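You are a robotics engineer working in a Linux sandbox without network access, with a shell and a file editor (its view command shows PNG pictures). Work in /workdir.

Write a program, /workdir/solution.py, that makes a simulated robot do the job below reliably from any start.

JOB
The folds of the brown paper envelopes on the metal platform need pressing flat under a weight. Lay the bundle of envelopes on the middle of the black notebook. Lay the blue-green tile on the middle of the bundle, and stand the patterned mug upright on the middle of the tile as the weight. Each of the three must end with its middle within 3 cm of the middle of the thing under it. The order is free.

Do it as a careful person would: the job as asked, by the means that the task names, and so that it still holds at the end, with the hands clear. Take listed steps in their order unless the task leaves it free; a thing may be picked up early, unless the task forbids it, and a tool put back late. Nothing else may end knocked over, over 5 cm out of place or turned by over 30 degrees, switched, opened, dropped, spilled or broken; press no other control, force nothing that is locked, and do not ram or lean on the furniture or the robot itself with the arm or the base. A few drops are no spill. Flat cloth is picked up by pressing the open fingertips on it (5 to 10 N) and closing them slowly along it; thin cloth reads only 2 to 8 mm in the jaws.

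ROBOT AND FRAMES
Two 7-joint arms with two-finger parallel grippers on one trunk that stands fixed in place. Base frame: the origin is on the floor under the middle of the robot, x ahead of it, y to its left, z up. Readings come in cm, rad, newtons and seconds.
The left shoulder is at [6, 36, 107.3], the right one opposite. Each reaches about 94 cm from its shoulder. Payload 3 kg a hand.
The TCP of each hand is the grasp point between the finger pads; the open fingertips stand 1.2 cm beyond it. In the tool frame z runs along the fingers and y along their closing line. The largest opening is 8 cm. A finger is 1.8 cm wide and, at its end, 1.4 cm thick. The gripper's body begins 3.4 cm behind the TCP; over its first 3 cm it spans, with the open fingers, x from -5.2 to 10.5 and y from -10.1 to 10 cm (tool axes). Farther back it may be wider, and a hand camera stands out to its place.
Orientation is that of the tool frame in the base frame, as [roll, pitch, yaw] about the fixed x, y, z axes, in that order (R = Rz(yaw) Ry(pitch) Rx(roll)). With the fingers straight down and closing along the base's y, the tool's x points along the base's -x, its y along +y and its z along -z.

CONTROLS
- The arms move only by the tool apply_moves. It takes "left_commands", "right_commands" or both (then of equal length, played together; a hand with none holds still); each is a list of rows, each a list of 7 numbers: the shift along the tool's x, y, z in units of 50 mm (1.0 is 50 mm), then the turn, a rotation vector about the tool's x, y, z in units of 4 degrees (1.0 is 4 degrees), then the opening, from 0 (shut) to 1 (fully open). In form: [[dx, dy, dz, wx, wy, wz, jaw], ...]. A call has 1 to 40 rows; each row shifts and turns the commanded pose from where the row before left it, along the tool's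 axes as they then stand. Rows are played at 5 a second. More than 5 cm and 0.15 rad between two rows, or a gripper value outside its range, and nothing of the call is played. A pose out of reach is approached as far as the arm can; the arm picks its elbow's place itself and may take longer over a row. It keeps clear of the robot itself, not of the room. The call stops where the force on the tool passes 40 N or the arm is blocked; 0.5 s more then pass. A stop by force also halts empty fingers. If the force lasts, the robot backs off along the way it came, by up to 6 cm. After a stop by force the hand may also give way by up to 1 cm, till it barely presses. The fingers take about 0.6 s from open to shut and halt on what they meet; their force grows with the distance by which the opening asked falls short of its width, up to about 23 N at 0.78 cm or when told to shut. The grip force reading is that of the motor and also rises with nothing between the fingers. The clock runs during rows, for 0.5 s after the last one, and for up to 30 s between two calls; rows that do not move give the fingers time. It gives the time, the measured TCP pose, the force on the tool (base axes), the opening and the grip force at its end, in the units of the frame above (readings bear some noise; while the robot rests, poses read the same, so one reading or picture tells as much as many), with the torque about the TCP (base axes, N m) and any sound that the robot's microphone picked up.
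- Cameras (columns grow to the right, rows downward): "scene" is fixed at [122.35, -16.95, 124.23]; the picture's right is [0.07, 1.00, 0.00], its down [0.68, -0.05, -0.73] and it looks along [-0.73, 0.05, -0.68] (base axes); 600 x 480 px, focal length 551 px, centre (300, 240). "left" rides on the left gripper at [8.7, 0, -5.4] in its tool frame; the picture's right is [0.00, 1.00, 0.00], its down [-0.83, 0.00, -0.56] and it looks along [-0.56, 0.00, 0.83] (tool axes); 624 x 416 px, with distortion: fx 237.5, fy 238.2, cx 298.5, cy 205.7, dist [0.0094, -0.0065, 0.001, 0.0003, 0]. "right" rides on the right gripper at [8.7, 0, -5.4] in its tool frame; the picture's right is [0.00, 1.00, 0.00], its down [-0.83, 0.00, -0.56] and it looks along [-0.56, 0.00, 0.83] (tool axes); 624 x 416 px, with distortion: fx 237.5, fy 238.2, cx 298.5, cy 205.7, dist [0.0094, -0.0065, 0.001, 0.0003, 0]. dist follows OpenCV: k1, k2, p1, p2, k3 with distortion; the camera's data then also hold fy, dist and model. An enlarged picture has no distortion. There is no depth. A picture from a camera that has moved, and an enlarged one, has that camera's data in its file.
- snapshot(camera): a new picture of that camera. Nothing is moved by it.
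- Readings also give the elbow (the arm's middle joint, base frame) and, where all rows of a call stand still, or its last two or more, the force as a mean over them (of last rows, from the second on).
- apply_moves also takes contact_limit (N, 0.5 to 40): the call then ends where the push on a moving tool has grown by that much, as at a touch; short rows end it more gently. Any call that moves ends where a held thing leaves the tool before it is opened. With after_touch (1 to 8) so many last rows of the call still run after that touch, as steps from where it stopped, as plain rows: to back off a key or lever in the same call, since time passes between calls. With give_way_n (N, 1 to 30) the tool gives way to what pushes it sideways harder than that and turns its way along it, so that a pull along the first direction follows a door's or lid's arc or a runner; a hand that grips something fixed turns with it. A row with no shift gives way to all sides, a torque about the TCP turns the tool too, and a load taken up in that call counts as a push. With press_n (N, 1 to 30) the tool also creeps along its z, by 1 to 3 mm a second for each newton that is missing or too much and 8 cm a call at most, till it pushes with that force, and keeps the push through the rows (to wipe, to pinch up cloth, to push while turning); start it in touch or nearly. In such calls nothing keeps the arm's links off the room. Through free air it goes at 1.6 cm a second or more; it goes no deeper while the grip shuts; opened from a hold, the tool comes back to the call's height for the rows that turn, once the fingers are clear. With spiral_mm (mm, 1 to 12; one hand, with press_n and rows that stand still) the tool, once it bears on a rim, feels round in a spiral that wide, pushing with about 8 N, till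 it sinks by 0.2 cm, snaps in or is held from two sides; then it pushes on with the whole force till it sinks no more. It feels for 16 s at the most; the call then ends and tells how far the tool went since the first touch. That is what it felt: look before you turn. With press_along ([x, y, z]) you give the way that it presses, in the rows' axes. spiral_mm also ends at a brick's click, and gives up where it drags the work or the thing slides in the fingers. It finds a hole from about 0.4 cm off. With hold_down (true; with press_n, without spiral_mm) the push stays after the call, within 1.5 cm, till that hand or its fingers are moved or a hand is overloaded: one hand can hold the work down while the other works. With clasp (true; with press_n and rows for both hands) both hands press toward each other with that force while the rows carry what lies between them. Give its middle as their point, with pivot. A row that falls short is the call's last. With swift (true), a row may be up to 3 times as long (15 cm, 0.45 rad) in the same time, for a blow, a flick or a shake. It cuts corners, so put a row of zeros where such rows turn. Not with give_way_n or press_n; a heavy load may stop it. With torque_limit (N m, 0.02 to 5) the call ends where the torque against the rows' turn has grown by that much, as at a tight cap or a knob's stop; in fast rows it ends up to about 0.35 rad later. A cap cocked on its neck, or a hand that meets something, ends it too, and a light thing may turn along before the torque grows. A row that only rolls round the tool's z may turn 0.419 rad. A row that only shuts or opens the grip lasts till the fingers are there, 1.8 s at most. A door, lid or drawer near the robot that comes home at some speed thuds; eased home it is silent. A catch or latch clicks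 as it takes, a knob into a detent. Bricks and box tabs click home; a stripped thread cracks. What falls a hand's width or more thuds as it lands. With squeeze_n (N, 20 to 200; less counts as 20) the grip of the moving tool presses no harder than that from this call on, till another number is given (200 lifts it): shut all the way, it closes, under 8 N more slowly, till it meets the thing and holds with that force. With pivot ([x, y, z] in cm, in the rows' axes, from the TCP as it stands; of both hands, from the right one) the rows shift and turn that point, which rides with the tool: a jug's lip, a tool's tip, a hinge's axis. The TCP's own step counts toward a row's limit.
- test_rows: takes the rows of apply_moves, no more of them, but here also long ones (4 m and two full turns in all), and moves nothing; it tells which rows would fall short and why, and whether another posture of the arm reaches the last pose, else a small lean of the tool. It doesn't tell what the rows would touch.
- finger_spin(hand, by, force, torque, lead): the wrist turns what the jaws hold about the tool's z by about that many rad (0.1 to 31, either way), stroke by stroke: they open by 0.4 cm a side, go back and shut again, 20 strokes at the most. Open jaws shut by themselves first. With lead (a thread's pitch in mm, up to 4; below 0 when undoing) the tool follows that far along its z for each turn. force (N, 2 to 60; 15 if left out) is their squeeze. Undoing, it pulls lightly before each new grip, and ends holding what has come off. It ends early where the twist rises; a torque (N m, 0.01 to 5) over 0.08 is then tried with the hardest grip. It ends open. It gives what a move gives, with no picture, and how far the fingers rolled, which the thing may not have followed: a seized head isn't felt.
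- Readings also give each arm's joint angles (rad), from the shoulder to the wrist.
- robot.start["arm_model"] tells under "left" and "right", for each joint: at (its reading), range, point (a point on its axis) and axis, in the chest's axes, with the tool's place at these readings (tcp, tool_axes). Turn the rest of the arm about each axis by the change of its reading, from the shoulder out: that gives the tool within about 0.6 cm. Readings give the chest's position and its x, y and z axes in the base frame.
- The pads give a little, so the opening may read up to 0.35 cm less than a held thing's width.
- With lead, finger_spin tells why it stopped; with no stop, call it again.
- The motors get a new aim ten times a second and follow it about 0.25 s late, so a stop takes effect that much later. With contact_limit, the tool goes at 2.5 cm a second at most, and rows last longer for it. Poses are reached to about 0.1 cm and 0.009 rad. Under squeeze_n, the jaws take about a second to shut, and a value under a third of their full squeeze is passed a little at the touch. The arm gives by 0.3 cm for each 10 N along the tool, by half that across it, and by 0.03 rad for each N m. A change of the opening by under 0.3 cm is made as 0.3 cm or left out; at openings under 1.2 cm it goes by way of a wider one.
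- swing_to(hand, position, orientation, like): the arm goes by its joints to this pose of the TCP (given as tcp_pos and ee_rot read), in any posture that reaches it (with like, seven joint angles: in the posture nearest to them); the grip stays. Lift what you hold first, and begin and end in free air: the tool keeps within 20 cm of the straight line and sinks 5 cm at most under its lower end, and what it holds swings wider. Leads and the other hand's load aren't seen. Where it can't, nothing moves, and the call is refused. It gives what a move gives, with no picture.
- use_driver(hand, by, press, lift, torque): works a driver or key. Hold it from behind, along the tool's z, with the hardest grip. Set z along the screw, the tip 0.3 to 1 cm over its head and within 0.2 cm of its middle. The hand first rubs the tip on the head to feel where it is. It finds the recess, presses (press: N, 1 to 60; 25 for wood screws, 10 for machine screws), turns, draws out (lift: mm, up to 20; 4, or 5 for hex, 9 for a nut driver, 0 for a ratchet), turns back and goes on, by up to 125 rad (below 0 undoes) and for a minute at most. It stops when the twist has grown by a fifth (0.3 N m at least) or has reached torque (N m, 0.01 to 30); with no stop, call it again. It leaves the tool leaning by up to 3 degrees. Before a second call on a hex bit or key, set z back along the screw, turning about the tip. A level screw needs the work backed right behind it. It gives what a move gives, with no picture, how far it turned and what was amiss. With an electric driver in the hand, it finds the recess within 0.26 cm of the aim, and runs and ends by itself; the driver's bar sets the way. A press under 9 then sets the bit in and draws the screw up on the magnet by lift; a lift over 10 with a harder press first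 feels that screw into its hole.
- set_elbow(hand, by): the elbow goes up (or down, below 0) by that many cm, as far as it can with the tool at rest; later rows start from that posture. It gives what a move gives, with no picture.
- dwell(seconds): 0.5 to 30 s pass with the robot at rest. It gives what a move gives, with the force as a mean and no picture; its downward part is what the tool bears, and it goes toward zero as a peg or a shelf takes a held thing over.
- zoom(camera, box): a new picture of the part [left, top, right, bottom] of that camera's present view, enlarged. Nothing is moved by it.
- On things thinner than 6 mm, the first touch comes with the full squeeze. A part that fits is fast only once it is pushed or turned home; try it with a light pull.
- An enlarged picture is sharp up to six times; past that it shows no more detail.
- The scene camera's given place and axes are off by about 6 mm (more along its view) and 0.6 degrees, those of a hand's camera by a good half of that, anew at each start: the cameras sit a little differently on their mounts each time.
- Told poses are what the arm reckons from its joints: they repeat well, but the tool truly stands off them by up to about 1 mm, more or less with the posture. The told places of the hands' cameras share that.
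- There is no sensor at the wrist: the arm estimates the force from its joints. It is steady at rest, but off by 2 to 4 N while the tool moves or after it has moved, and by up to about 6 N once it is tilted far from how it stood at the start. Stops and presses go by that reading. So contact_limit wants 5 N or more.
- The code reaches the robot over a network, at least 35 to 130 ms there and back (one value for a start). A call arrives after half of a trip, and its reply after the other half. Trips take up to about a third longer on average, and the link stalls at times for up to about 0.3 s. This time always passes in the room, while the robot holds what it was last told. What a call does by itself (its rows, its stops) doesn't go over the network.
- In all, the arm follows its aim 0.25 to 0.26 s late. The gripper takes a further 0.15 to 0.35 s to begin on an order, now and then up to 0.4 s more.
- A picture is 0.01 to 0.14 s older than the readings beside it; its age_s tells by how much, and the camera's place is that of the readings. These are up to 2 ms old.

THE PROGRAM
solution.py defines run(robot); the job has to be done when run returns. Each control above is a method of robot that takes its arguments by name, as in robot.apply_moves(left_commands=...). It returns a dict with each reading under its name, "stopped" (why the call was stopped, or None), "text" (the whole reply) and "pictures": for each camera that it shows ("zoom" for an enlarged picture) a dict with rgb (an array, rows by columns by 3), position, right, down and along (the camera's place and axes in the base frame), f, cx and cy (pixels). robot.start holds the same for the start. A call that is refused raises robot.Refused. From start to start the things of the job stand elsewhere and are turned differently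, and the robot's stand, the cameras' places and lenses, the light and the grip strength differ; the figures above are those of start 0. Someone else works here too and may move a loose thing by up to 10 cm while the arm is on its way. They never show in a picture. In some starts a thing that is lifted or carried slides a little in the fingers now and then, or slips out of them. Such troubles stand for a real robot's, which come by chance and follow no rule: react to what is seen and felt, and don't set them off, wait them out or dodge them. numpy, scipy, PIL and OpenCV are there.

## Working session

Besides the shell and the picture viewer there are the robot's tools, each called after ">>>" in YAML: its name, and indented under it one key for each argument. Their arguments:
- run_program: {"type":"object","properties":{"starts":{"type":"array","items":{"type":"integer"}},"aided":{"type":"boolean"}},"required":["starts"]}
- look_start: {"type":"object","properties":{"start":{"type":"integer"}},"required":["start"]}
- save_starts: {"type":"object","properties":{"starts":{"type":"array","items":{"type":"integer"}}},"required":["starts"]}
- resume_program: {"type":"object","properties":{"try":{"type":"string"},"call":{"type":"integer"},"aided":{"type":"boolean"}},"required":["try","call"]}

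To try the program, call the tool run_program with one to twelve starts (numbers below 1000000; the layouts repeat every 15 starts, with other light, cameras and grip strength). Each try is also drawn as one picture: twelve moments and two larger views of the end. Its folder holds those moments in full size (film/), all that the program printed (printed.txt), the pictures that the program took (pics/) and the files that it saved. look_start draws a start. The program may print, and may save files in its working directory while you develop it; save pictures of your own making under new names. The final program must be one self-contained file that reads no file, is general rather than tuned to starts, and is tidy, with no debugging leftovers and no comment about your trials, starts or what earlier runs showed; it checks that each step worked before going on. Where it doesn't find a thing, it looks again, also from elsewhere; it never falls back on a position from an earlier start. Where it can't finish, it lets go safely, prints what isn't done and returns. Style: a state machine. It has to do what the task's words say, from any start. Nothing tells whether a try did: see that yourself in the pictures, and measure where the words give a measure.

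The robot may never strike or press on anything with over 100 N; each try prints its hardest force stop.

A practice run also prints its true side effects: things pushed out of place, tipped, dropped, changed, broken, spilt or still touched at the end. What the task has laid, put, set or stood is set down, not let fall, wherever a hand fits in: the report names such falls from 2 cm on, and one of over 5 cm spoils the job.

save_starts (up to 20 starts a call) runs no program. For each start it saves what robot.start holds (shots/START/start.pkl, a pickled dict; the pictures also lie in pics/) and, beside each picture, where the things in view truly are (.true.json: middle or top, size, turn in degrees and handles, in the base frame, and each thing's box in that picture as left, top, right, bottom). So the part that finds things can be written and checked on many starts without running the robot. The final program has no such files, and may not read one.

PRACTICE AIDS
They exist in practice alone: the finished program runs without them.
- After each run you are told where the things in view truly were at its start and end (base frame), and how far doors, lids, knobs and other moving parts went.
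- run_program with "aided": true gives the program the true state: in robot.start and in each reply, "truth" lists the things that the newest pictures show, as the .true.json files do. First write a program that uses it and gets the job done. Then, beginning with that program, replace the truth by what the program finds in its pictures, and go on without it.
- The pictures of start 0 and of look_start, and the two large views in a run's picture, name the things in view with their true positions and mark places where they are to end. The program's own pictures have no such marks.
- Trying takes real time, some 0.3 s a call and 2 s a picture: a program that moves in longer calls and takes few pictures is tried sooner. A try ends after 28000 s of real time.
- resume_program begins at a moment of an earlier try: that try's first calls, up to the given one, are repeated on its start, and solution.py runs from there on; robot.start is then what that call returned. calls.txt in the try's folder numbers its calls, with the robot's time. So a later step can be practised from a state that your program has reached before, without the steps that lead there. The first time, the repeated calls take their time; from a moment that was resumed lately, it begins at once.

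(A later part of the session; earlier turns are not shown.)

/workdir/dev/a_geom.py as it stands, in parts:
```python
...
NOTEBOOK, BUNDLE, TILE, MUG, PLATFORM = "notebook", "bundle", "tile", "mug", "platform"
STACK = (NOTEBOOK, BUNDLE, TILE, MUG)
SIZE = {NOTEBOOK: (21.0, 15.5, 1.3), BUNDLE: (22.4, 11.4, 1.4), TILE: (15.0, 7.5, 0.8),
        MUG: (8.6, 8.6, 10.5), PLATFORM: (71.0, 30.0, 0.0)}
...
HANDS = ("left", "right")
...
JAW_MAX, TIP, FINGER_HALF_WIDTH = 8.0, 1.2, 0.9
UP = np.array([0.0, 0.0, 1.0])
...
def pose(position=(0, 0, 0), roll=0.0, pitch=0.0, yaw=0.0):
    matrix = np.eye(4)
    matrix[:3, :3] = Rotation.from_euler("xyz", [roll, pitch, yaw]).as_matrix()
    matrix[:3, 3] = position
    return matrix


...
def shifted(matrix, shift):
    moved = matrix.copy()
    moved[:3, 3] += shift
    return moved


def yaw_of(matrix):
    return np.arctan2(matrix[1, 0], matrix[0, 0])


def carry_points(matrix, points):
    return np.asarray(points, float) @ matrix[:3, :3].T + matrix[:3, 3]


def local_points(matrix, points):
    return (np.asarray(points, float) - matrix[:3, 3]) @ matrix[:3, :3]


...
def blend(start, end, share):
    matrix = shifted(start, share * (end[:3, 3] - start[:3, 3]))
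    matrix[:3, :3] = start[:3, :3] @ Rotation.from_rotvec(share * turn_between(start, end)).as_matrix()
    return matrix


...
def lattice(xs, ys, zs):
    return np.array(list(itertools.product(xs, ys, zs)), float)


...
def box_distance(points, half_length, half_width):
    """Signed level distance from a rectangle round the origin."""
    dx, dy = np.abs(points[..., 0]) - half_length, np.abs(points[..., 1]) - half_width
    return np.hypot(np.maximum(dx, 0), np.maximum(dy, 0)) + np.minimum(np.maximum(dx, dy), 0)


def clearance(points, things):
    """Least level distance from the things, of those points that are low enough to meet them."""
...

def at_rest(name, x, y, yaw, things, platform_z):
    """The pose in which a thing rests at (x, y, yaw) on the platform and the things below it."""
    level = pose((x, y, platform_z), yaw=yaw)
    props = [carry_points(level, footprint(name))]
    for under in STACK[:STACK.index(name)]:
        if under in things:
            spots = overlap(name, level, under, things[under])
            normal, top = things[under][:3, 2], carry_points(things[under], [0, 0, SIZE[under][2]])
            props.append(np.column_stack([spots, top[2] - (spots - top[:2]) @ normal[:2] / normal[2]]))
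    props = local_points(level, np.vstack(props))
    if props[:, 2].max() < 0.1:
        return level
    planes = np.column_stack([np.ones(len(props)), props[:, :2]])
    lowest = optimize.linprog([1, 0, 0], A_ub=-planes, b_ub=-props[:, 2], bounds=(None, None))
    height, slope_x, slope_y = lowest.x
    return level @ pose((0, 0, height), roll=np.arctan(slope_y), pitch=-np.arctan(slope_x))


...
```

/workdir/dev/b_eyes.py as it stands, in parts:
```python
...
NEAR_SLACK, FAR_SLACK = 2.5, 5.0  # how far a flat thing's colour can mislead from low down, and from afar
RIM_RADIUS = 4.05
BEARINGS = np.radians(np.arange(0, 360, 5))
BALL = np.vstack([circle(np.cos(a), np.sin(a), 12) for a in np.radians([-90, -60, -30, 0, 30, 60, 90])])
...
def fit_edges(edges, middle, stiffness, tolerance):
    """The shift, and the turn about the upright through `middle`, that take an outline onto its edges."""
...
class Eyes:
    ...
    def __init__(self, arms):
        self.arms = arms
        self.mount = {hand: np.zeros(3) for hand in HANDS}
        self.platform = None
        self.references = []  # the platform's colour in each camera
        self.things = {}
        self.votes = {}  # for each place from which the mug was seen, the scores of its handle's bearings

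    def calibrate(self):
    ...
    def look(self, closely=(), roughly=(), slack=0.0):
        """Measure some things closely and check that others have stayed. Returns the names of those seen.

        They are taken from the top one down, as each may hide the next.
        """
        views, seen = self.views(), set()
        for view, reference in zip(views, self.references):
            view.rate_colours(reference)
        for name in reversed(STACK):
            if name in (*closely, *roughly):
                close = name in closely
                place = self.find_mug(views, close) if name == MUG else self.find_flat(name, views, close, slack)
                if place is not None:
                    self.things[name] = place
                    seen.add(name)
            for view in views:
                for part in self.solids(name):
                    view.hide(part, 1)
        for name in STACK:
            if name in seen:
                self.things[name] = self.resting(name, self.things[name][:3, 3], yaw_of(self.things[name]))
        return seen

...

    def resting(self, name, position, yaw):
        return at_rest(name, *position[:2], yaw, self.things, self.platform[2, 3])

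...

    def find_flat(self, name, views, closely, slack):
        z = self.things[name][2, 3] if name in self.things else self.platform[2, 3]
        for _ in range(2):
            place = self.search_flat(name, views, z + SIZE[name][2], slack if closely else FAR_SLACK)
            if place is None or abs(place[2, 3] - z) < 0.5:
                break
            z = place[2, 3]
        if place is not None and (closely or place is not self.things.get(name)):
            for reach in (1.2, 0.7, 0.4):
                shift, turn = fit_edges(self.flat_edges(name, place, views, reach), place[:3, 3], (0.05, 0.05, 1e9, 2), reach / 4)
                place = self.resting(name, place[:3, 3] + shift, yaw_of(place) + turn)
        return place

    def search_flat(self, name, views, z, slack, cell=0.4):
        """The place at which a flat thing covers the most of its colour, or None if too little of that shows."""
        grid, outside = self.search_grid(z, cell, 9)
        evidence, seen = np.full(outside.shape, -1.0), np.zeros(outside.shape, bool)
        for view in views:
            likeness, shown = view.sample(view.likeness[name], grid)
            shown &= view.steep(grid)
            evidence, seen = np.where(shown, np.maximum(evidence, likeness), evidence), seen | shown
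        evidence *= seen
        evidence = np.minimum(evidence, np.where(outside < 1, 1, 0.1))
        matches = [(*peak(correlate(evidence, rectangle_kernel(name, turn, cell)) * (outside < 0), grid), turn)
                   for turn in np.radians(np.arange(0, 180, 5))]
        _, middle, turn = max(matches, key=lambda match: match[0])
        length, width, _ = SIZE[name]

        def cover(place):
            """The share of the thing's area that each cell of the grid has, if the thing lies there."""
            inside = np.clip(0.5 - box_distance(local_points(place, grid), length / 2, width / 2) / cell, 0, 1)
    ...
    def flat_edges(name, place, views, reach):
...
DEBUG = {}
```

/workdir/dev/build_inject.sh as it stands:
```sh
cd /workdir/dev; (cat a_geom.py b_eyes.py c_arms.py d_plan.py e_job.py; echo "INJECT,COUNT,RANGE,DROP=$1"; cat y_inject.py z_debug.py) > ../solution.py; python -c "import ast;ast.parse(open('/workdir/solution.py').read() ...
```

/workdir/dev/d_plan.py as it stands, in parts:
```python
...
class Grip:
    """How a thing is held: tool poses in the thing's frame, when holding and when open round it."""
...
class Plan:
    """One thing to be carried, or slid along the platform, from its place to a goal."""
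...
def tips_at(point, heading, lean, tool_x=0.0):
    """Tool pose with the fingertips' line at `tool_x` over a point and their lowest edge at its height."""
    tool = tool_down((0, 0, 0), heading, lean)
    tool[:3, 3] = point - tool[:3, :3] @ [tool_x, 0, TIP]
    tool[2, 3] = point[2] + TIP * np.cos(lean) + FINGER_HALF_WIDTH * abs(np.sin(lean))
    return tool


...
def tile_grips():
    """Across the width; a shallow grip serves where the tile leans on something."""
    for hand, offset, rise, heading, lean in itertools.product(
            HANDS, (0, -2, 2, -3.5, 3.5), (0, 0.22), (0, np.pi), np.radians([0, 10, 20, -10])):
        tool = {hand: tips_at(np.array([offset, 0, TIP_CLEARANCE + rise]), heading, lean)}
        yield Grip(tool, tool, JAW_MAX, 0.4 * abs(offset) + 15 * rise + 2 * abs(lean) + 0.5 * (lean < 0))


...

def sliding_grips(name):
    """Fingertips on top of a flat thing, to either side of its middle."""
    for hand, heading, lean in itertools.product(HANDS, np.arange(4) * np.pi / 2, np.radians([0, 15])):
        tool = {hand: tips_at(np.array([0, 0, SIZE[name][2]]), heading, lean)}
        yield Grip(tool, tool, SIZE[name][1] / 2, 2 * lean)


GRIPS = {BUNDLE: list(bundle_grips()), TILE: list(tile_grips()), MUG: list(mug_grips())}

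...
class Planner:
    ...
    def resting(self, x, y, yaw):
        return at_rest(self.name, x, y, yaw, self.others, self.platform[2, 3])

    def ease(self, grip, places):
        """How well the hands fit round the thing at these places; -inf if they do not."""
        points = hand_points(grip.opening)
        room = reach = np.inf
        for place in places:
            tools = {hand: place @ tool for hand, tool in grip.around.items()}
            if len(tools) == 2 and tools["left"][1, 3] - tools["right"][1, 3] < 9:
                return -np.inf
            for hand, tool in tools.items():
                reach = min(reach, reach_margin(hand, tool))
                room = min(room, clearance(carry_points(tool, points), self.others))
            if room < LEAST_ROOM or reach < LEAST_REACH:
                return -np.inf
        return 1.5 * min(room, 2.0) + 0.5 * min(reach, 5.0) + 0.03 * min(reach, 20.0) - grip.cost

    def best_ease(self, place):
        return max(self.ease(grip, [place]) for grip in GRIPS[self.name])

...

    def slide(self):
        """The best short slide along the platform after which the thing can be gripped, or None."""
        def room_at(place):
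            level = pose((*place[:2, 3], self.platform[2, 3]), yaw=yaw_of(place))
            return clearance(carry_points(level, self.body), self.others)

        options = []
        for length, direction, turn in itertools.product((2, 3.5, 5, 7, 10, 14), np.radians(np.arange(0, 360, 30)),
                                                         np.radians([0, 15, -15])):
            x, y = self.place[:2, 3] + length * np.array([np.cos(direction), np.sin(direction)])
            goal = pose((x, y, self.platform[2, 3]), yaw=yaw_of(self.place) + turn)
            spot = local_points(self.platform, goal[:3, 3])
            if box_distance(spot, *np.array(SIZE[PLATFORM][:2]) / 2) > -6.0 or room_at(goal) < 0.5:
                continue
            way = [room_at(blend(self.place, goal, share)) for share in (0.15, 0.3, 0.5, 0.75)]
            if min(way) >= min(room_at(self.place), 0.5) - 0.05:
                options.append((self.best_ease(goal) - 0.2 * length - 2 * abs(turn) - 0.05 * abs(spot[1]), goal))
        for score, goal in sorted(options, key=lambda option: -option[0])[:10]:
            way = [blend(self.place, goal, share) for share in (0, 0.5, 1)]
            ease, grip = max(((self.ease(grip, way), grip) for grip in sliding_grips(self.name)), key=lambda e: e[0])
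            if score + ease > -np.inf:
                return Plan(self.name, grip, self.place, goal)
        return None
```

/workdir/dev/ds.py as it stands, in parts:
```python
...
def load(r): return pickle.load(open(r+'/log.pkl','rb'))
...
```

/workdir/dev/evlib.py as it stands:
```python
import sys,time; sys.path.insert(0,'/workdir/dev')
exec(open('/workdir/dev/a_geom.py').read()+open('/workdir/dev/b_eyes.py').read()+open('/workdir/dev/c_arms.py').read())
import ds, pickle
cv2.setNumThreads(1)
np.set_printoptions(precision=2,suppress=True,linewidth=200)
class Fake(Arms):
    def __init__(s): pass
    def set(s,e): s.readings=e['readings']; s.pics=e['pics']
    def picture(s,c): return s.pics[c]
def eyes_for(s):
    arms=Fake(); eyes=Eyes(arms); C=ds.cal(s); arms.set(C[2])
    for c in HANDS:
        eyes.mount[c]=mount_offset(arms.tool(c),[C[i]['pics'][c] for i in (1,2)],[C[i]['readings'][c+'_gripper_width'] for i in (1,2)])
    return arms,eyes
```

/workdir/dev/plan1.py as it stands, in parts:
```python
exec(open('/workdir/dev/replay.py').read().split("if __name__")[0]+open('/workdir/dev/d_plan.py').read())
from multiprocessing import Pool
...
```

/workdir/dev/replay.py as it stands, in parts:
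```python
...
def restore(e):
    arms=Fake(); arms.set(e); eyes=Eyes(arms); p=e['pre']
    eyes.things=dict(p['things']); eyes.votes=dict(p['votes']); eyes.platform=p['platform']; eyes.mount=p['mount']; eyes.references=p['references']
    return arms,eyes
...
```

```bash
cd /workdir/dev; export OMP_NUM_THREADS=1 OPENBLAS_NUM_THREADS=1
python - <<'E'
s=open('a_geom.py').read()
s=s.replace('''def at_rest(name, x, y, yaw, things, platform_z):
    """The pose in which a thing rests at (x, y, yaw) on the platform and the things below it."""''','''def at_rest(name, x, y, yaw, things, platform_z, weight_at=(0, 0)):
    """The pose in which a thing rests at (x, y, yaw) on the platform and the things below it.

    Shifting its weight off its middle gives the other ways in which it may rest if it is about to tip.
    """''')
s=s.replace("optimize.linprog([1, 0, 0],","optimize.linprog([1, *weight_at],")
open('a_geom.py','w').write(s)

s=open('b_eyes.py').read()
a=s.index("    def find_flat(self"); b=s.index("    def search_flat(self")
s=s[:a]+'''    def find_flat(self, name, views, closely, slack):
        z = self.things[name][2, 3] if name in self.things else self.platform[2, 3]
        for _ in range(2):
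            place = self.search_flat(name, views, z + SIZE[name][2], slack if closely else FAR_SLACK)
            if place is None or abs(place[2, 3] - z) < 0.5:
                break
            z = place[2, 3]
        if place is None or (place is self.things.get(name) and not closely):
            return place
        fits, tilts = [], []
        for weight_at in TIPPINGS:
            start = self.resting(name, place[:3, 3], yaw_of(place), weight_at)
            if all(start[:3, 2] @ tilt < np.cos(0.05) for tilt in tilts):
                tilts.append(start[:3, 2])
                fits.append(self.fit_flat(name, start, views, weight_at))
        DEBUG['fits' + name] = [(round(f[0], 2), round(np.degrees(np.arccos(min(1, f[1][2, 2]))))) for f in fits]
        _, place, self.weight_at[name] = max(fits, key=lambda fit: fit[0])
        return place

    def fit_flat(self, name, place, views, weight_at):
        """Draw a flat thing's outline onto its edges. Returns how much of it fits, the pose and `weight_at`."""
        for reach in (1.2, 0.7, 0.4):
            edges = self.flat_edges(name, place, views, reach)
            shift, turn = fit_edges(edges, place[:3, 3], (0.05, 0.05, 1e9, 2), reach / 4)
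            place = self.resting(name, place[:3, 3] + shift, yaw_of(place) + turn, weight_at)
        fit = sum(np.sum(np.sqrt(weights) / (1 + (offsets / 0.15) ** 2))
                  for _, _, offsets, weights in self.flat_edges(name, place, views, 0.5))
        return fit, place, weight_at

'''+s[b:]
s=s.replace('''    def resting(self, name, position, yaw):
        return at_rest(name, *position[:2], yaw, self.things, self.platform[2, 3])''','''    def resting(self, name, position, yaw, weight_at=(0, 0)):
        return at_rest(name, *position[:2], yaw, self.things, self.platform[2, 3], weight_at)''')
s=s.replace('''                self.things[name] = self.resting(name, self.things[name][:3, 3], yaw_of(self.things[name]))''','''                place = self.things[name]
                self.things[name] = self.resting(name, place[:3, 3], yaw_of(place), self.weight_at[name])''')
s=s.replace('''        self.things = {}
        self.votes''','''        self.things = {}
        self.weight_at = dict.fromkeys(STACK, (0, 0))  # which way each thing was seen to tip
        self.votes''')
s=s.replace('''RIM_RADIUS = 4.05
''','''TIPPINGS = ((0, 0), (0, 1.2), (0, -1.2), (1.2, 0), (-1.2, 0))
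RIM_RADIUS = 4.05
''')
open('b_eyes.py','w').write(s)

s=open('d_plan.py').read()
s=s.replace("(0, 0.22), (0, np.pi)","(0, 0.25), (0, np.pi)")
a=s.index("def sliding_grips"); b=s.index("GRIPS = {")
s=s[:a]+'''def sliding_grips(name, place):
    """Upright fingertips on top of a flat thing, round its middle or near one of its edges."""
    length, width, height = SIZE[name]
    spots = [(0, 0)] + [(x * (length / 2 - 3.0), y * (width / 2 - 1.3)) for x, y in lattice((-1, 0, 1), (-1, 1), [0])[:, :2]]
    for hand, spot, quarter, lean in itertools.product(HANDS, spots, range(4), np.radians([0, 15])):
        middle = spot == (0, 0)
        if middle or quarter % 2:
            tool = tips_at(carry_points(place, (*spot, height)), yaw_of(place) + quarter * np.pi / 2, lean)
            tools = {hand: np.linalg.inv(place) @ tool}
            yield Grip(tools, tools, width / 2 if middle else 1.5, 2 * lean + 2 * (not middle) + 0.1 * abs(spot[0]))


'''+s[b:]
s=s.replace('''                room = min(room, clearance(carry_points(tool, points), self.others))
''','''                spots = carry_points(tool, points)
                room = min(room, clearance(spots, self.others) if spots[:, 2].min() > self.platform[2, 3] - 0.05 else 0.0)
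''')
a=s.index("    def slide(self):")
s=s[:a]+'''    def room_on_platform(self, points):
        """Least level distance of points from the other things, however high the points are."""
        return clearance(points * [1, 1, 0] + self.platform[2, 3] * UP, self.others)

    def slide(self):
        """The best short slide along the platform after which the thing can be gripped, or None.

        The fingers press only over the bare platform, or they would drag along what lies under the thing.
        """
        def room_at(place):
            return self.room_on_platform(carry_points(place, self.body))

        pressings = []
        for grip in sliding_grips(self.name, self.place):
            tips = carry_points(self.place @ next(iter(grip.around.values())), lattice([0], (-1, 1), [0]) * grip.opening / 2 + TIP * UP)
            if self.room_on_platform(tips) > 1.5 and self.ease(grip, [self.place]) > -np.inf:
                pressings.append((grip, tips[:, 2].mean() - self.platform[2, 3]))
        options = []
        for length, direction, turn in itertools.product((2, 3.5, 5, 7, 10, 14), np.radians(np.arange(0, 360, 30)),
                                                         np.radians([0, 15, -15])):
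            step = length * np.array([np.cos(direction), np.sin(direction), 0])
            goal = shifted(self.place, step) @ pose(yaw=turn)
            spot = local_points(self.platform, goal[:3, 3])
            if box_distance(spot, *np.array(SIZE[PLATFORM][:2]) / 2) > -6.0 or room_at(goal) < 0.5:
                continue
            way = [room_at(blend(self.place, goal, share)) for share in (0.15, 0.3, 0.5, 0.75)]
            if min(way) >= min(room_at(self.place), 0.5) - 0.05:
                ease = self.best_ease(self.resting(*goal[:2, 3], yaw_of(goal)))
                options.append((ease - 0.2 * length - 2 * abs(turn) - 0.05 * abs(spot[1]), step, turn))
        for score, step, turn in sorted(options, key=lambda option: -option[0])[:10]:
            goal = shifted(self.place, step)
            goal[:3, :3] = pose(yaw=turn)[:3, :3] @ goal[:3, :3]
            way = [blend(self.place, goal, share) for share in (0, 0.5, 1)]
            ease, grip = max(((self.ease(grip, way) - 4 * height, grip) for grip, height in pressings),
                             key=lambda option: option[0], default=(-np.inf, None))
            if score + ease > -np.inf:
                return Plan(self.name, grip, self.place, goal)
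        return None
'''
open('d_plan.py','w').write(s)
E
sed -i 's/for d in np.arange(3,20,2.0):\s*$/for d in np.repeat(np.arange(3,20,2.0),2):/; s/if k==.slide.: t\[name\]=p.goal;/if k=="slide": t[name]=Planner(pl,th,name).resting(*p.goal[:2,3],yaw_of(p.goal));/' plan1.py; python plan1.py tile;  python plan1.py bundle
cat > ev6.py <<'E'
exec(open('/workdir/dev/replay.py').read().split("if __name__")[0])
from multiprocessing import Pool
def one(r):
    out=[]; wa=dict.fromkeys(STACK,(0,0))
    for i,e in enumerate(ds.load(r)):
        if not e['closely'] or not {TILE,BUNDLE}&set(e['closely']): continue
        arms,eyes=restore(e); DEBUG.clear()
        eyes.look([n for n in e['closely'] if n!=MUG],(),e['slack'])
        for n in (TILE,BUNDLE):
            f=DEBUG.get('fits'+n,[]); t=e['truth'].get(n)
            if t and f and (len(f)>1 or t['tilt']>2):
                T=eyes.things[n]; tilt=np.degrees(np.arccos(min(1,T[2,2]))); d=carry_points(T,(0,0,SIZE[n][2]/2))-t['centre']
                out.append(('BAD ' if abs(tilt-t['tilt'])>3 or np.linalg.norm(d)>0.5 else 'ok  ')+'%s %d %s %s true %d got %.0f %s %s'%(r[-11:],i,e['state'],n,t['tilt'],tilt,d,[(float(a),b) for a,b in f]))
    return out
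if __name__=='__main__':
    with Pool(2) as p: print('\n'.join(sum(p.map(one,sorted(sum((glob.glob('/workdir/runs/'+a) for a in sys.argv[1:]),[])),1),[])))
E
python ev6.py '018*' > ../tmp/ev6.txt; grep -c ok ../tmp/ev6.txt; grep BAD ../tmp/ev6.txt | head -40; grep '_start2 ' ../tmp/ev6.txt | head -20
```

```text
3.0 [(('carry', ''), 29), (('carry', 'tilted'), 1)]
5.0 [(('carry', ''), 20), (('carry', 'tilted'), 9), (('carry-shallow', 'tilted'), 1)]
7.0 [(('carry', 'tilted'), 23), (('carry', ''), 6), (('slide>carry', 'tilted'), 1)]
9.0 [(('carry', 'tilted'), 27), (('slide>carry', 'tilted'), 2), (('slide>carry', ''), 1)]
11.0 [(('carry', 'tilted'), 22), (('slide>carry', ''), 3), (('slide>carry', 'tilted'), 3), (('carry-shallow', 'tilted'), 2)]
13.0 [(('carry', 'tilted'), 16), (('carry-shallow', 'tilted'), 8), (('carry', ''), 4), (('slide>carry', 'tilted'), 1), (('slide>carry', ''), 1)]
15.0 [(('carry', ''), 12), (('carry', 'tilted'), 10), (('carry-shallow', 'tilted'), 5), (('slide>carry', ''), 3)]
17.0 [(('carry', ''), 22), (('carry', 'tilted'), 5), (('slide>carry', ''), 3)]
19.0 [(('carry', ''), 30)]
[] 3.0554018020629883
3.0 [(('carry', ''), 29), (('NONE', ''), 1)]
5.0 [(('carry', ''), 29), (('carry', 'tilted'), 1)]
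7.0 [(('carry', ''), 28), (('carry', 'tilted'), 2)]
9.0 [(('carry', ''), 19), (('carry', 'tilted'), 8), (('slide>carry', 'tilted'), 3)]
11.0 [(('carry', 'tilted'), 19), (('carry', ''), 9), (('slide>carry', 'tilted'), 2)]
13.0 [(('carry', 'tilted'), 21), (('slide>carry', 'tilted'), 9)]
15.0 [(('carry', 'tilted'), 17), (('slide>carry', 'tilted'), 7), (('carry', ''), 4), (('slide>NONE', 'tilted'), 1), (('slide>carry', ''), 1)]
17.0 [(('slide>carry', 'tilted'), 10), (('carry', 'tilted'), 9), (('carry', ''), 7), (('slide>carry', ''), 4)]
19.0 [(('carry', ''), 12), (('slide>carry', ''), 9), (('slide>carry', 'tilted'), 7), (('carry', 'tilted'), 2)]
[(0, np.float64(15.0), 5, 'slide>NONE'), (13, np.float64(3.0), 0, 'NONE')] 0.30332040786743164
156
BAD /018_start2 26 survey tile true 0 got 0 [-0.36  0.5   0.06] [(7.32, 0), (5.62, 0)]
BAD /018_start2 27 approach tile true 0 got 25 [-0.08  0.29  0.16] [(25.02, 22), (45.93, 25)]
BAD /018_start2 34 approach tile true 0 got 21 [ 0.03 -0.28 -0.08] [(100.92, 21), (100.78, 21)]
BAD /018_start3 44 approach tile true 0 got 26 [0.11 0.16 0.17] [(26.93, 23), (46.82, 26)]
BAD /018_start8 29 survey tile true 12 got 0 [ 0.08 -0.03 -0.8 ] [(13.45, 0), (14.92, 21)]
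BAD /018_start8 30 approach tile true 12 got 17 [-0.02  0.1  -0.2 ] [(43.38, 17)]
ok  /018_start2 20 survey tile true 12 got 11 [ 0.11 -0.1   0.01] [(17.62, 12), (17.78, 11)]
ok  /018_start2 21 approach tile true 12 got 11 [0.1  0.01 0.01] [(64.73, 11)]
ok  /018_start2 22 approach tile true 12 got 11 [0.15 0.05 0.01] [(145.37, 11), (135.2, 11)]
ok  /018_start2 23 approach tile true 12 got 11 [0.14 0.07 0.01] [(227.43, 11), (218.3, 11)]
ok  /018_start2 24 approach tile true 12 got 11 [0.15 0.07 0.01] [(230.73, 11), (219.7, 11)]
BAD /018_start2 26 survey tile true 0 got 0 [-0.36  0.5   0.06] [(7.32, 0), (5.62, 0)]
BAD /018_start2 27 approach tile true 0 got 25 [-0.08  0.29  0.16] [(25.02, 22), (45.93, 25)]
ok  /018_start2 28 approach tile true 0 got 0 [0.03 0.   0.06] [(82.73, 23), (155.96, 0)]
ok  /018_start2 29 approach tile true 0 got 0 [ 0.02 -0.02  0.06] [(134.89, 22), (267.86, 0)]
ok  /018_start2 30 approach tile true 0 got 0 [-0.03 -0.02  0.06] [(130.7, 22), (264.86, 0)]
ok  /018_start2 31 survey tile true 0 got 0 [-0.01 -0.08  0.06] [(11.93, 20), (31.49, 0)]
ok  /018_start2 32 approach tile true 0 got 0 [-0.16 -0.06  0.06] [(41.11, 22), (72.31, 0)]
ok  /018_start2 33 approach tile true 0 got 0 [-0.17 -0.07  0.06] [(73.46, 0), (145.68, 0)]
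BAD /018_start2 34 approach tile true 0 got 21 [ 0.03 -0.28 -0.08] [(100.92, 21), (100.78, 21)]
ok  /018_start2 35 approach tile true 0 got 0 [-0.15 -0.07  0.06] [(74.89, 20), (217.55, 0)]
ok  /018_start2 36 survey tile true 0 got 0 [-0.03 -0.12  0.06] [(12.15, 20), (35.22, 0)]
ok  /018_start2 37 approach tile true 0 got 0 [0.13 0.   0.06] [(56.31, 0), (78.5, 0)]
ok  /018_start2 38 approach tile true 0 got 0 [0.1  0.04 0.06] [(144.34, 0), (89.65, 26)]
ok  /018_start2 39 approach tile true 0 got 0 [0.1  0.05 0.06] [(217.29, 0), (130.98, 25)]
ok  /018_start2 40 approach tile true 0 got 0 [0.09 0.05 0.06] [(223.86, 0), (137.98, 25)]
```

```bash
cd /workdir/dev; ls -la; wc -l *.py; cat build_debug.sh build_inject.sh summ.sh; cat a_geom.py
```

```text
total 260
drwxr-xr-x 2 agent agent  4096 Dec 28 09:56 .
drwxr-xr-x 8 agent agent  4096 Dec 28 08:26 ..
-rw-r--r-- 1 agent agent  8032 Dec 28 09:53 a_geom.py
-rw-r--r-- 1 agent agent  1447 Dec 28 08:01 b_aided.py
-rw-r--r-- 1 agent agent 24627 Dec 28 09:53 b_eyes.py
-rw-r--r-- 1 agent agent   146 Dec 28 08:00 build_aided.sh
-rw-r--r-- 1 agent agent   169 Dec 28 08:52 build_debug.sh
-rw-r--r-- 1 agent agent   223 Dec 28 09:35 build_inject.sh
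-rw-r--r-- 1 agent agent  5203 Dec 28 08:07 c_arms.py
-rw-r--r-- 1 agent agent 10779 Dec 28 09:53 d_plan.py
-rw-r--r-- 1 agent agent   334 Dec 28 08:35 ds.py
-rw-r--r-- 1 agent agent  1633 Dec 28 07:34 e1.py
-rw-r--r-- 1 agent agent   524 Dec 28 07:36 e2.py
-rw-r--r-- 1 agent agent   623 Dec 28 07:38 e3.py
-rw-r--r-- 1 agent agent   912 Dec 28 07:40 e4.py
-rw-r--r-- 1 agent agent  1522 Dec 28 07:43 e5.py
-rw-r--r-- 1 agent agent  1528 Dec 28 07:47 e6.py
-rw-r--r-- 1 agent agent  1838 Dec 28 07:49 e7.py
-rw-r--r-- 1 agent agent  1263 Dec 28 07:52 e8.py
-rw-r--r-- 1 agent agent 15798 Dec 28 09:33 e_job.py
-rw-r--r-- 1 agent agent  1690 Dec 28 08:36 ev0.py
-rw-r--r-- 1 agent agent   762 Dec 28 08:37 ev1.py
-rw-r--r-- 1 agent agent  1366 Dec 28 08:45 ev2.py
-rw-r--r-- 1 agent agent  1449 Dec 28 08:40 ev3.py
-rw-r--r-- 1 agent agent  2362 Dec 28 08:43 ev4.py
-rw-r--r-- 1 agent agent   906 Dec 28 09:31 ev5.py
-rw-r--r-- 1 agent agent  1031 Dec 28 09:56 ev6.py
-rw-r--r-- 1 agent agent   671 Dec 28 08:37 evlib.py
-rw-r--r-- 1 agent agent  2684 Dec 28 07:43 lib0.py
-rw-r--r-- 1 agent agent   891 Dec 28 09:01 moves.py
-rw-r--r-- 1 agent agent   412 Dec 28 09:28 pics.py
-rw-r--r-- 1 agent agent   518 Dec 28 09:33 plan0.py
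-rw-r--r-- 1 agent agent  1746 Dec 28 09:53 plan1.py
-rw-r--r-- 1 agent agent  1460 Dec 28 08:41 rep2.py
-rw-r--r-- 1 agent agent  1640 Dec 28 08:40 rep3.py
-rw-r--r-- 1 agent agent   998 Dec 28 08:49 rep4.py
-rw-r--r-- 1 agent agent   665 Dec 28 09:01 rep5.py
-rw-r--r-- 1 agent agent  1640 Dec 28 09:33 replay.py
-rw-r--r-- 1 agent agent  1069 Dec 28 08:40 show.py
-rw-r--r-- 1 agent agent   915 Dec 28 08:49 showh.py
-rw-r--r-- 1 agent agent   931 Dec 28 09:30 slip0.py
-rw-r--r-- 1 agent agent   527 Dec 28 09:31 slip1.py
-rw-r--r-- 1 agent agent   535 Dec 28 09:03 summ.sh
-rw-r--r-- 1 agent agent  2033 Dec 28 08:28 v1.py
-rw-r--r-- 1 agent agent   815 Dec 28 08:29 v2.py
-rw-r--r-- 1 agent agent  1991 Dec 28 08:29 v3.py
-rw-r--r-- 1 agent agent  1834 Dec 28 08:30 v4.py
-rw-r--r-- 1 agent agent   729 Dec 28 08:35 v5.py
-rw-r--r-- 1 agent agent   995 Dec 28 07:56 vz.py
-rw-r--r-- 1 agent agent   764 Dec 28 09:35 y_inject.py
-rw-r--r-- 1 agent agent  4390 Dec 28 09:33 z_debug.py
   199 a_geom.py
    29 b_aided.py
   460 b_eyes.py
   112 c_arms.py
   211 d_plan.py
     5 ds.py
    34 e1.py
    12 e2.py
    15 e3.py
    20 e4.py
    31 e5.py
    30 e6.py
    38 e7.py
    26 e8.py
   343 e_job.py
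    26 ev0.py
    13 ev1.py
    25 ev2.py
    26 ev3.py
    36 ev4.py
    15 ev5.py
    16 ev6.py
    14 evlib.py
    47 lib0.py
    12 moves.py
     6 pics.py
     7 plan0.py
    33 plan1.py
    21 rep2.py
    26 rep3.py
    19 rep4.py
    13 rep5.py
    29 replay.py
    19 show.py
    16 showh.py
    16 slip0.py
     9 slip1.py
    35 v1.py
    19 v2.py
    42 v3.py
    35 v4.py
    13 v5.py
    20 vz.py
    15 y_inject.py
    73 z_debug.py
  2261 total
cd /workdir/dev; cat a_geom.py b_eyes.py c_arms.py d_plan.py e_job.py z_debug.py > ../solution.py; python -c "import ast;ast.parse(open('/workdir/solution.py').read())"
cd /workdir/dev; (cat a_geom.py b_eyes.py c_arms.py d_plan.py e_job.py; echo "INJECT,COUNT,RANGE,DROP=$1"; cat y_inject.py z_debug.py) > ../solution.py; python -c "import ast;ast.parse(open('/workdir/solution.py').read())"
# summ.sh glob : one line per run
for r in /workdir/runs/$1; do echo "$(basename $r): $(grep -E '^\[' $r/trace.txt | sed -E 's/^\[([a-z_]+)\].*-> ([a-zA-Z_]+) ?([a-z]*)( \([^)]*\))? ?(SLIDE)?.*/\1>\2:\3\5/' | awk -F'[>:]' '{ if($1=="choose") printf "%s ", ($2=="approach"?"<"$3">":$2); else if($1=="find_handle") printf "H "; else if($1=="approach"&&$2=="withdraw") printf "A! "; else if($1=="grip"&&$2!="carry") printf "G! "; else if($2=="give_up") printf "GIVEUP "}') $(grep -m1 -A0 '^\[feel' $r/trace.txt | sed 's/.*z=/z=/')"; done
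"""Stack the envelope bundle, the tile and the mug on the notebook.

The bundle is wider than the jaws, so both hands carry it by two opposite
corners. The tile is gripped across its width and the mug by its rim. Every
step is chosen from what the cameras show, so a step that failed is redone.

Lengths are in cm and angles in rad. A pose is a 4 x 4 matrix in the base
frame. A thing's own frame lies in the middle of its underside, with x along
its length (for the mug: toward its handle).
"""
import itertools
from dataclasses import dataclass, field

import cv2
import numpy as np
from scipy import ndimage, optimize
from scipy.spatial.transform import Rotation

NOTEBOOK, BUNDLE, TILE, MUG, PLATFORM = "notebook", "bundle", "tile", "mug", "platform"
STACK = (NOTEBOOK, BUNDLE, TILE, MUG)
SIZE = {NOTEBOOK: (21.0, 15.5, 1.3), BUNDLE: (22.4, 11.4, 1.4), TILE: (15.0, 7.5, 0.8),
        MUG: (8.6, 8.6, 10.5), PLATFORM: (71.0, 30.0, 0.0)}
MUG_RADIUS, MUG_FOOT_RADIUS, HANDLE_REACH, HANDLE_WIDTH = 4.3, 3.3, 8.2, 1.4

HANDS = ("left", "right")
SIDE = {"left": 1, "right": -1}
SHOULDER = {hand: np.array([6.0, 36.0 * SIDE[hand], 107.3]) for hand in HANDS}
ARM_SPAN, WRIST_BACK, WRIST_OFFSET = 71.9, 20.7, 8.8
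JAW_MAX, TIP, FINGER_HALF_WIDTH = 8.0, 1.2, 0.9
UP = np.array([0.0, 0.0, 1.0])


# ---------------------------------------------------------------- geometry

def wrap(angle, period=2 * np.pi):
    return (angle + period / 2) % period - period / 2


def pose(position=(0, 0, 0), roll=0.0, pitch=0.0, yaw=0.0):
    matrix = np.eye(4)
    matrix[:3, :3] = Rotation.from_euler("xyz", [roll, pitch, yaw]).as_matrix()
    matrix[:3, 3] = position
    return matrix


def tool_down(position, heading, lean=0.0, roll=0.0):
    """Fingers down, the camera toward `heading`, the wrist leaning that way by `lean`."""
    return pose(position, np.pi + roll, lean, heading)


def shifted(matrix, shift):
    moved = matrix.copy()
    moved[:3, 3] += shift
    return moved


def yaw_of(matrix):
    return np.arctan2(matrix[1, 0], matrix[0, 0])


def carry_points(matrix, points):
    return np.asarray(points, float) @ matrix[:3, :3].T + matrix[:3, 3]


def local_points(matrix, points):
    return (np.asarray(points, float) - matrix[:3, 3]) @ matrix[:3, :3]


def turn_between(start, end):
    """The turn from one pose to another, as a rotation vector in the first one's axes."""
    return Rotation.from_matrix(start[:3, :3].T @ end[:3, :3]).as_rotvec()


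def blend(start, end, share):
    matrix = shifted(start, share * (end[:3, 3] - start[:3, 3]))
    matrix[:3, :3] = start[:3, :3] @ Rotation.from_rotvec(share * turn_between(start, end)).as_matrix()
    return matrix


def apart(first, second):
    """Level distance between two poses."""
    return float(np.hypot(*(first[:2, 3] - second[:2, 3])))


def lattice(xs, ys, zs):
    return np.array(list(itertools.product(xs, ys, zs)), float)


def circle(radius, z, count=24):
    angles = np.arange(count) * 2 * np.pi / count
    return np.stack([radius * np.cos(angles), radius * np.sin(angles), np.full(count, z)], 1)


def corners(name, z=0.0, inset=0.0):
    """Corners of a flat thing in its own frame, counter-clockwise."""
    half = np.array(SIZE[name][:2]) / 2 - inset
    return np.array([[sx * half[0], sy * half[1], z] for sx, sy in ((1, 1), (-1, 1), (-1, -1), (1, -1))])


def footprint(name, inset=0.0):
    return circle(MUG_FOOT_RADIUS - inset, 0.0, 12) if name == MUG else corners(name, 0.0, inset)


def handle_points():
    return lattice(np.linspace(MUG_RADIUS, HANDLE_REACH, 4), (-HANDLE_WIDTH / 2, HANDLE_WIDTH / 2), (2.5, 9.5))


def body_points(name):
    """Points along the lower outline of a thing, in its own frame."""
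    if name == MUG:
        return np.vstack([circle(MUG_FOOT_RADIUS + 0.3, 0.0), circle(MUG_RADIUS, 3.0), handle_points()])
    ends = corners(name)
    return np.vstack([np.linspace(a, b, 12, endpoint=False) for a, b in zip(ends, np.roll(ends, -1, 0))])


def box_distance(points, half_length, half_width):
    """Signed level distance from a rectangle round the origin."""
    dx, dy = np.abs(points[..., 0]) - half_length, np.abs(points[..., 1]) - half_width
    return np.hypot(np.maximum(dx, 0), np.maximum(dy, 0)) + np.minimum(np.maximum(dx, dy), 0)


def clearance(points, things):
    """Least level distance from the things, of those points that are low enough to meet them."""
    least = np.inf
    for name, place in things.items():
        length, width, height = SIZE[name]
        own = local_points(place, points)
        own = own[own[:, 2] < (height + 1.0 if name == MUG else height - 0.05)]
        if not len(own):
            continue
        if name == MUG:
            handle = box_distance(own - [HANDLE_REACH / 2, 0, 0], HANDLE_REACH / 2, HANDLE_WIDTH)
            distance = np.minimum(np.hypot(own[:, 0], own[:, 1]) - MUG_RADIUS, handle) - 0.5
        else:
            distance = box_distance(own, length / 2, width / 2)
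        least = min(least, float(distance.min()))
    return least


def overlap(name, place, under, under_place):
    """The level polygon in which one thing lies over another; empty if it does not."""
    upper = carry_points(place, footprint(name, 0.5))[:, :2].astype(np.float32)
    lower = carry_points(under_place, footprint(under))[:, :2].astype(np.float32)
    area, polygon = cv2.intersectConvexConvex(upper, lower)
    return polygon.reshape(-1, 2).astype(float) if area > 0 else np.zeros((0, 2))


def at_rest(name, x, y, yaw, things, platform_z, weight_at=(0, 0)):
    """The pose in which a thing rests at (x, y, yaw) on the platform and the things below it.

    Shifting its weight off its middle gives the other ways in which it may rest if it is about to tip.
    """
    level = pose((x, y, platform_z), yaw=yaw)
    props = [carry_points(level, footprint(name))]
    for under in STACK[:STACK.index(name)]:
        if under in things:
            spots = overlap(name, level, under, things[under])
            normal, top = things[under][:3, 2], carry_points(things[under], [0, 0, SIZE[under][2]])
            props.append(np.column_stack([spots, top[2] - (spots - top[:2]) @ normal[:2] / normal[2]]))
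    props = local_points(level, np.vstack(props))
    if props[:, 2].max() < 0.1:
        return level
    planes = np.column_stack([np.ones(len(props)), props[:, :2]])
    lowest = optimize.linprog([1, *weight_at], A_ub=-planes, b_ub=-props[:, 2], bounds=(None, None))
    height, slope_x, slope_y = lowest.x
    return level @ pose((0, 0, height), roll=np.arctan(slope_y), pitch=-np.arctan(slope_x))


def finger_points(opening, side):
    """Points on one finger in the tool frame; it thickens toward the gripper's body."""
    return np.array([[x, side * (opening / 2 + share * (1.4 + 0.35 * (TIP - z))), z]
                     for x in (-FINGER_HALF_WIDTH, 0, FINGER_HALF_WIDTH)
                     for share in (0, 0.5, 1) for z in (TIP, 0.6, 0.0, -1.0, -2.2, -3.4)])


GRIPPER_BODY = lattice(np.linspace(-3.2, 3.2, 5), np.linspace(-10.2, 10.2, 13), (-3.4, -7.0, -10.0))
GRIPPER_CAMERA = lattice(np.linspace(-5.3, 10.7, 10), (-2.2, 0, 2.2), (-3.4, -7.5))


def hand_points(opening):
    return np.vstack([finger_points(opening, 1), finger_points(opening, -1), GRIPPER_BODY, GRIPPER_CAMERA])


def easy_heading(hand, position):
    """The tool's heading at which the last wrist joint is in the middle of its range."""
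    out = position - SHOULDER[hand]
    return np.arctan2(out[1], out[0]) + np.pi - SIDE[hand] * np.pi / 4


def reach_margin(hand, tool):
    """About how many cm a tool pose lies inside the arm's range."""
    to_shoulder = SHOULDER[hand] - (tool[:3, 3] - WRIST_BACK * tool[:3, 2])
    along = to_shoulder @ tool[:3, 2]
    across = np.linalg.norm(to_shoulder - along * tool[:3, 2])
    stretch = ARM_SPAN - np.hypot(across - WRIST_OFFSET, along)
    twist = np.radians(145) - abs(wrap(yaw_of(tool) - easy_heading(hand, tool[:3, 3])))
    crowding = np.hypot(*to_shoulder[:2]) - 22.0
    return min(stretch, 10 * twist, crowding)
```

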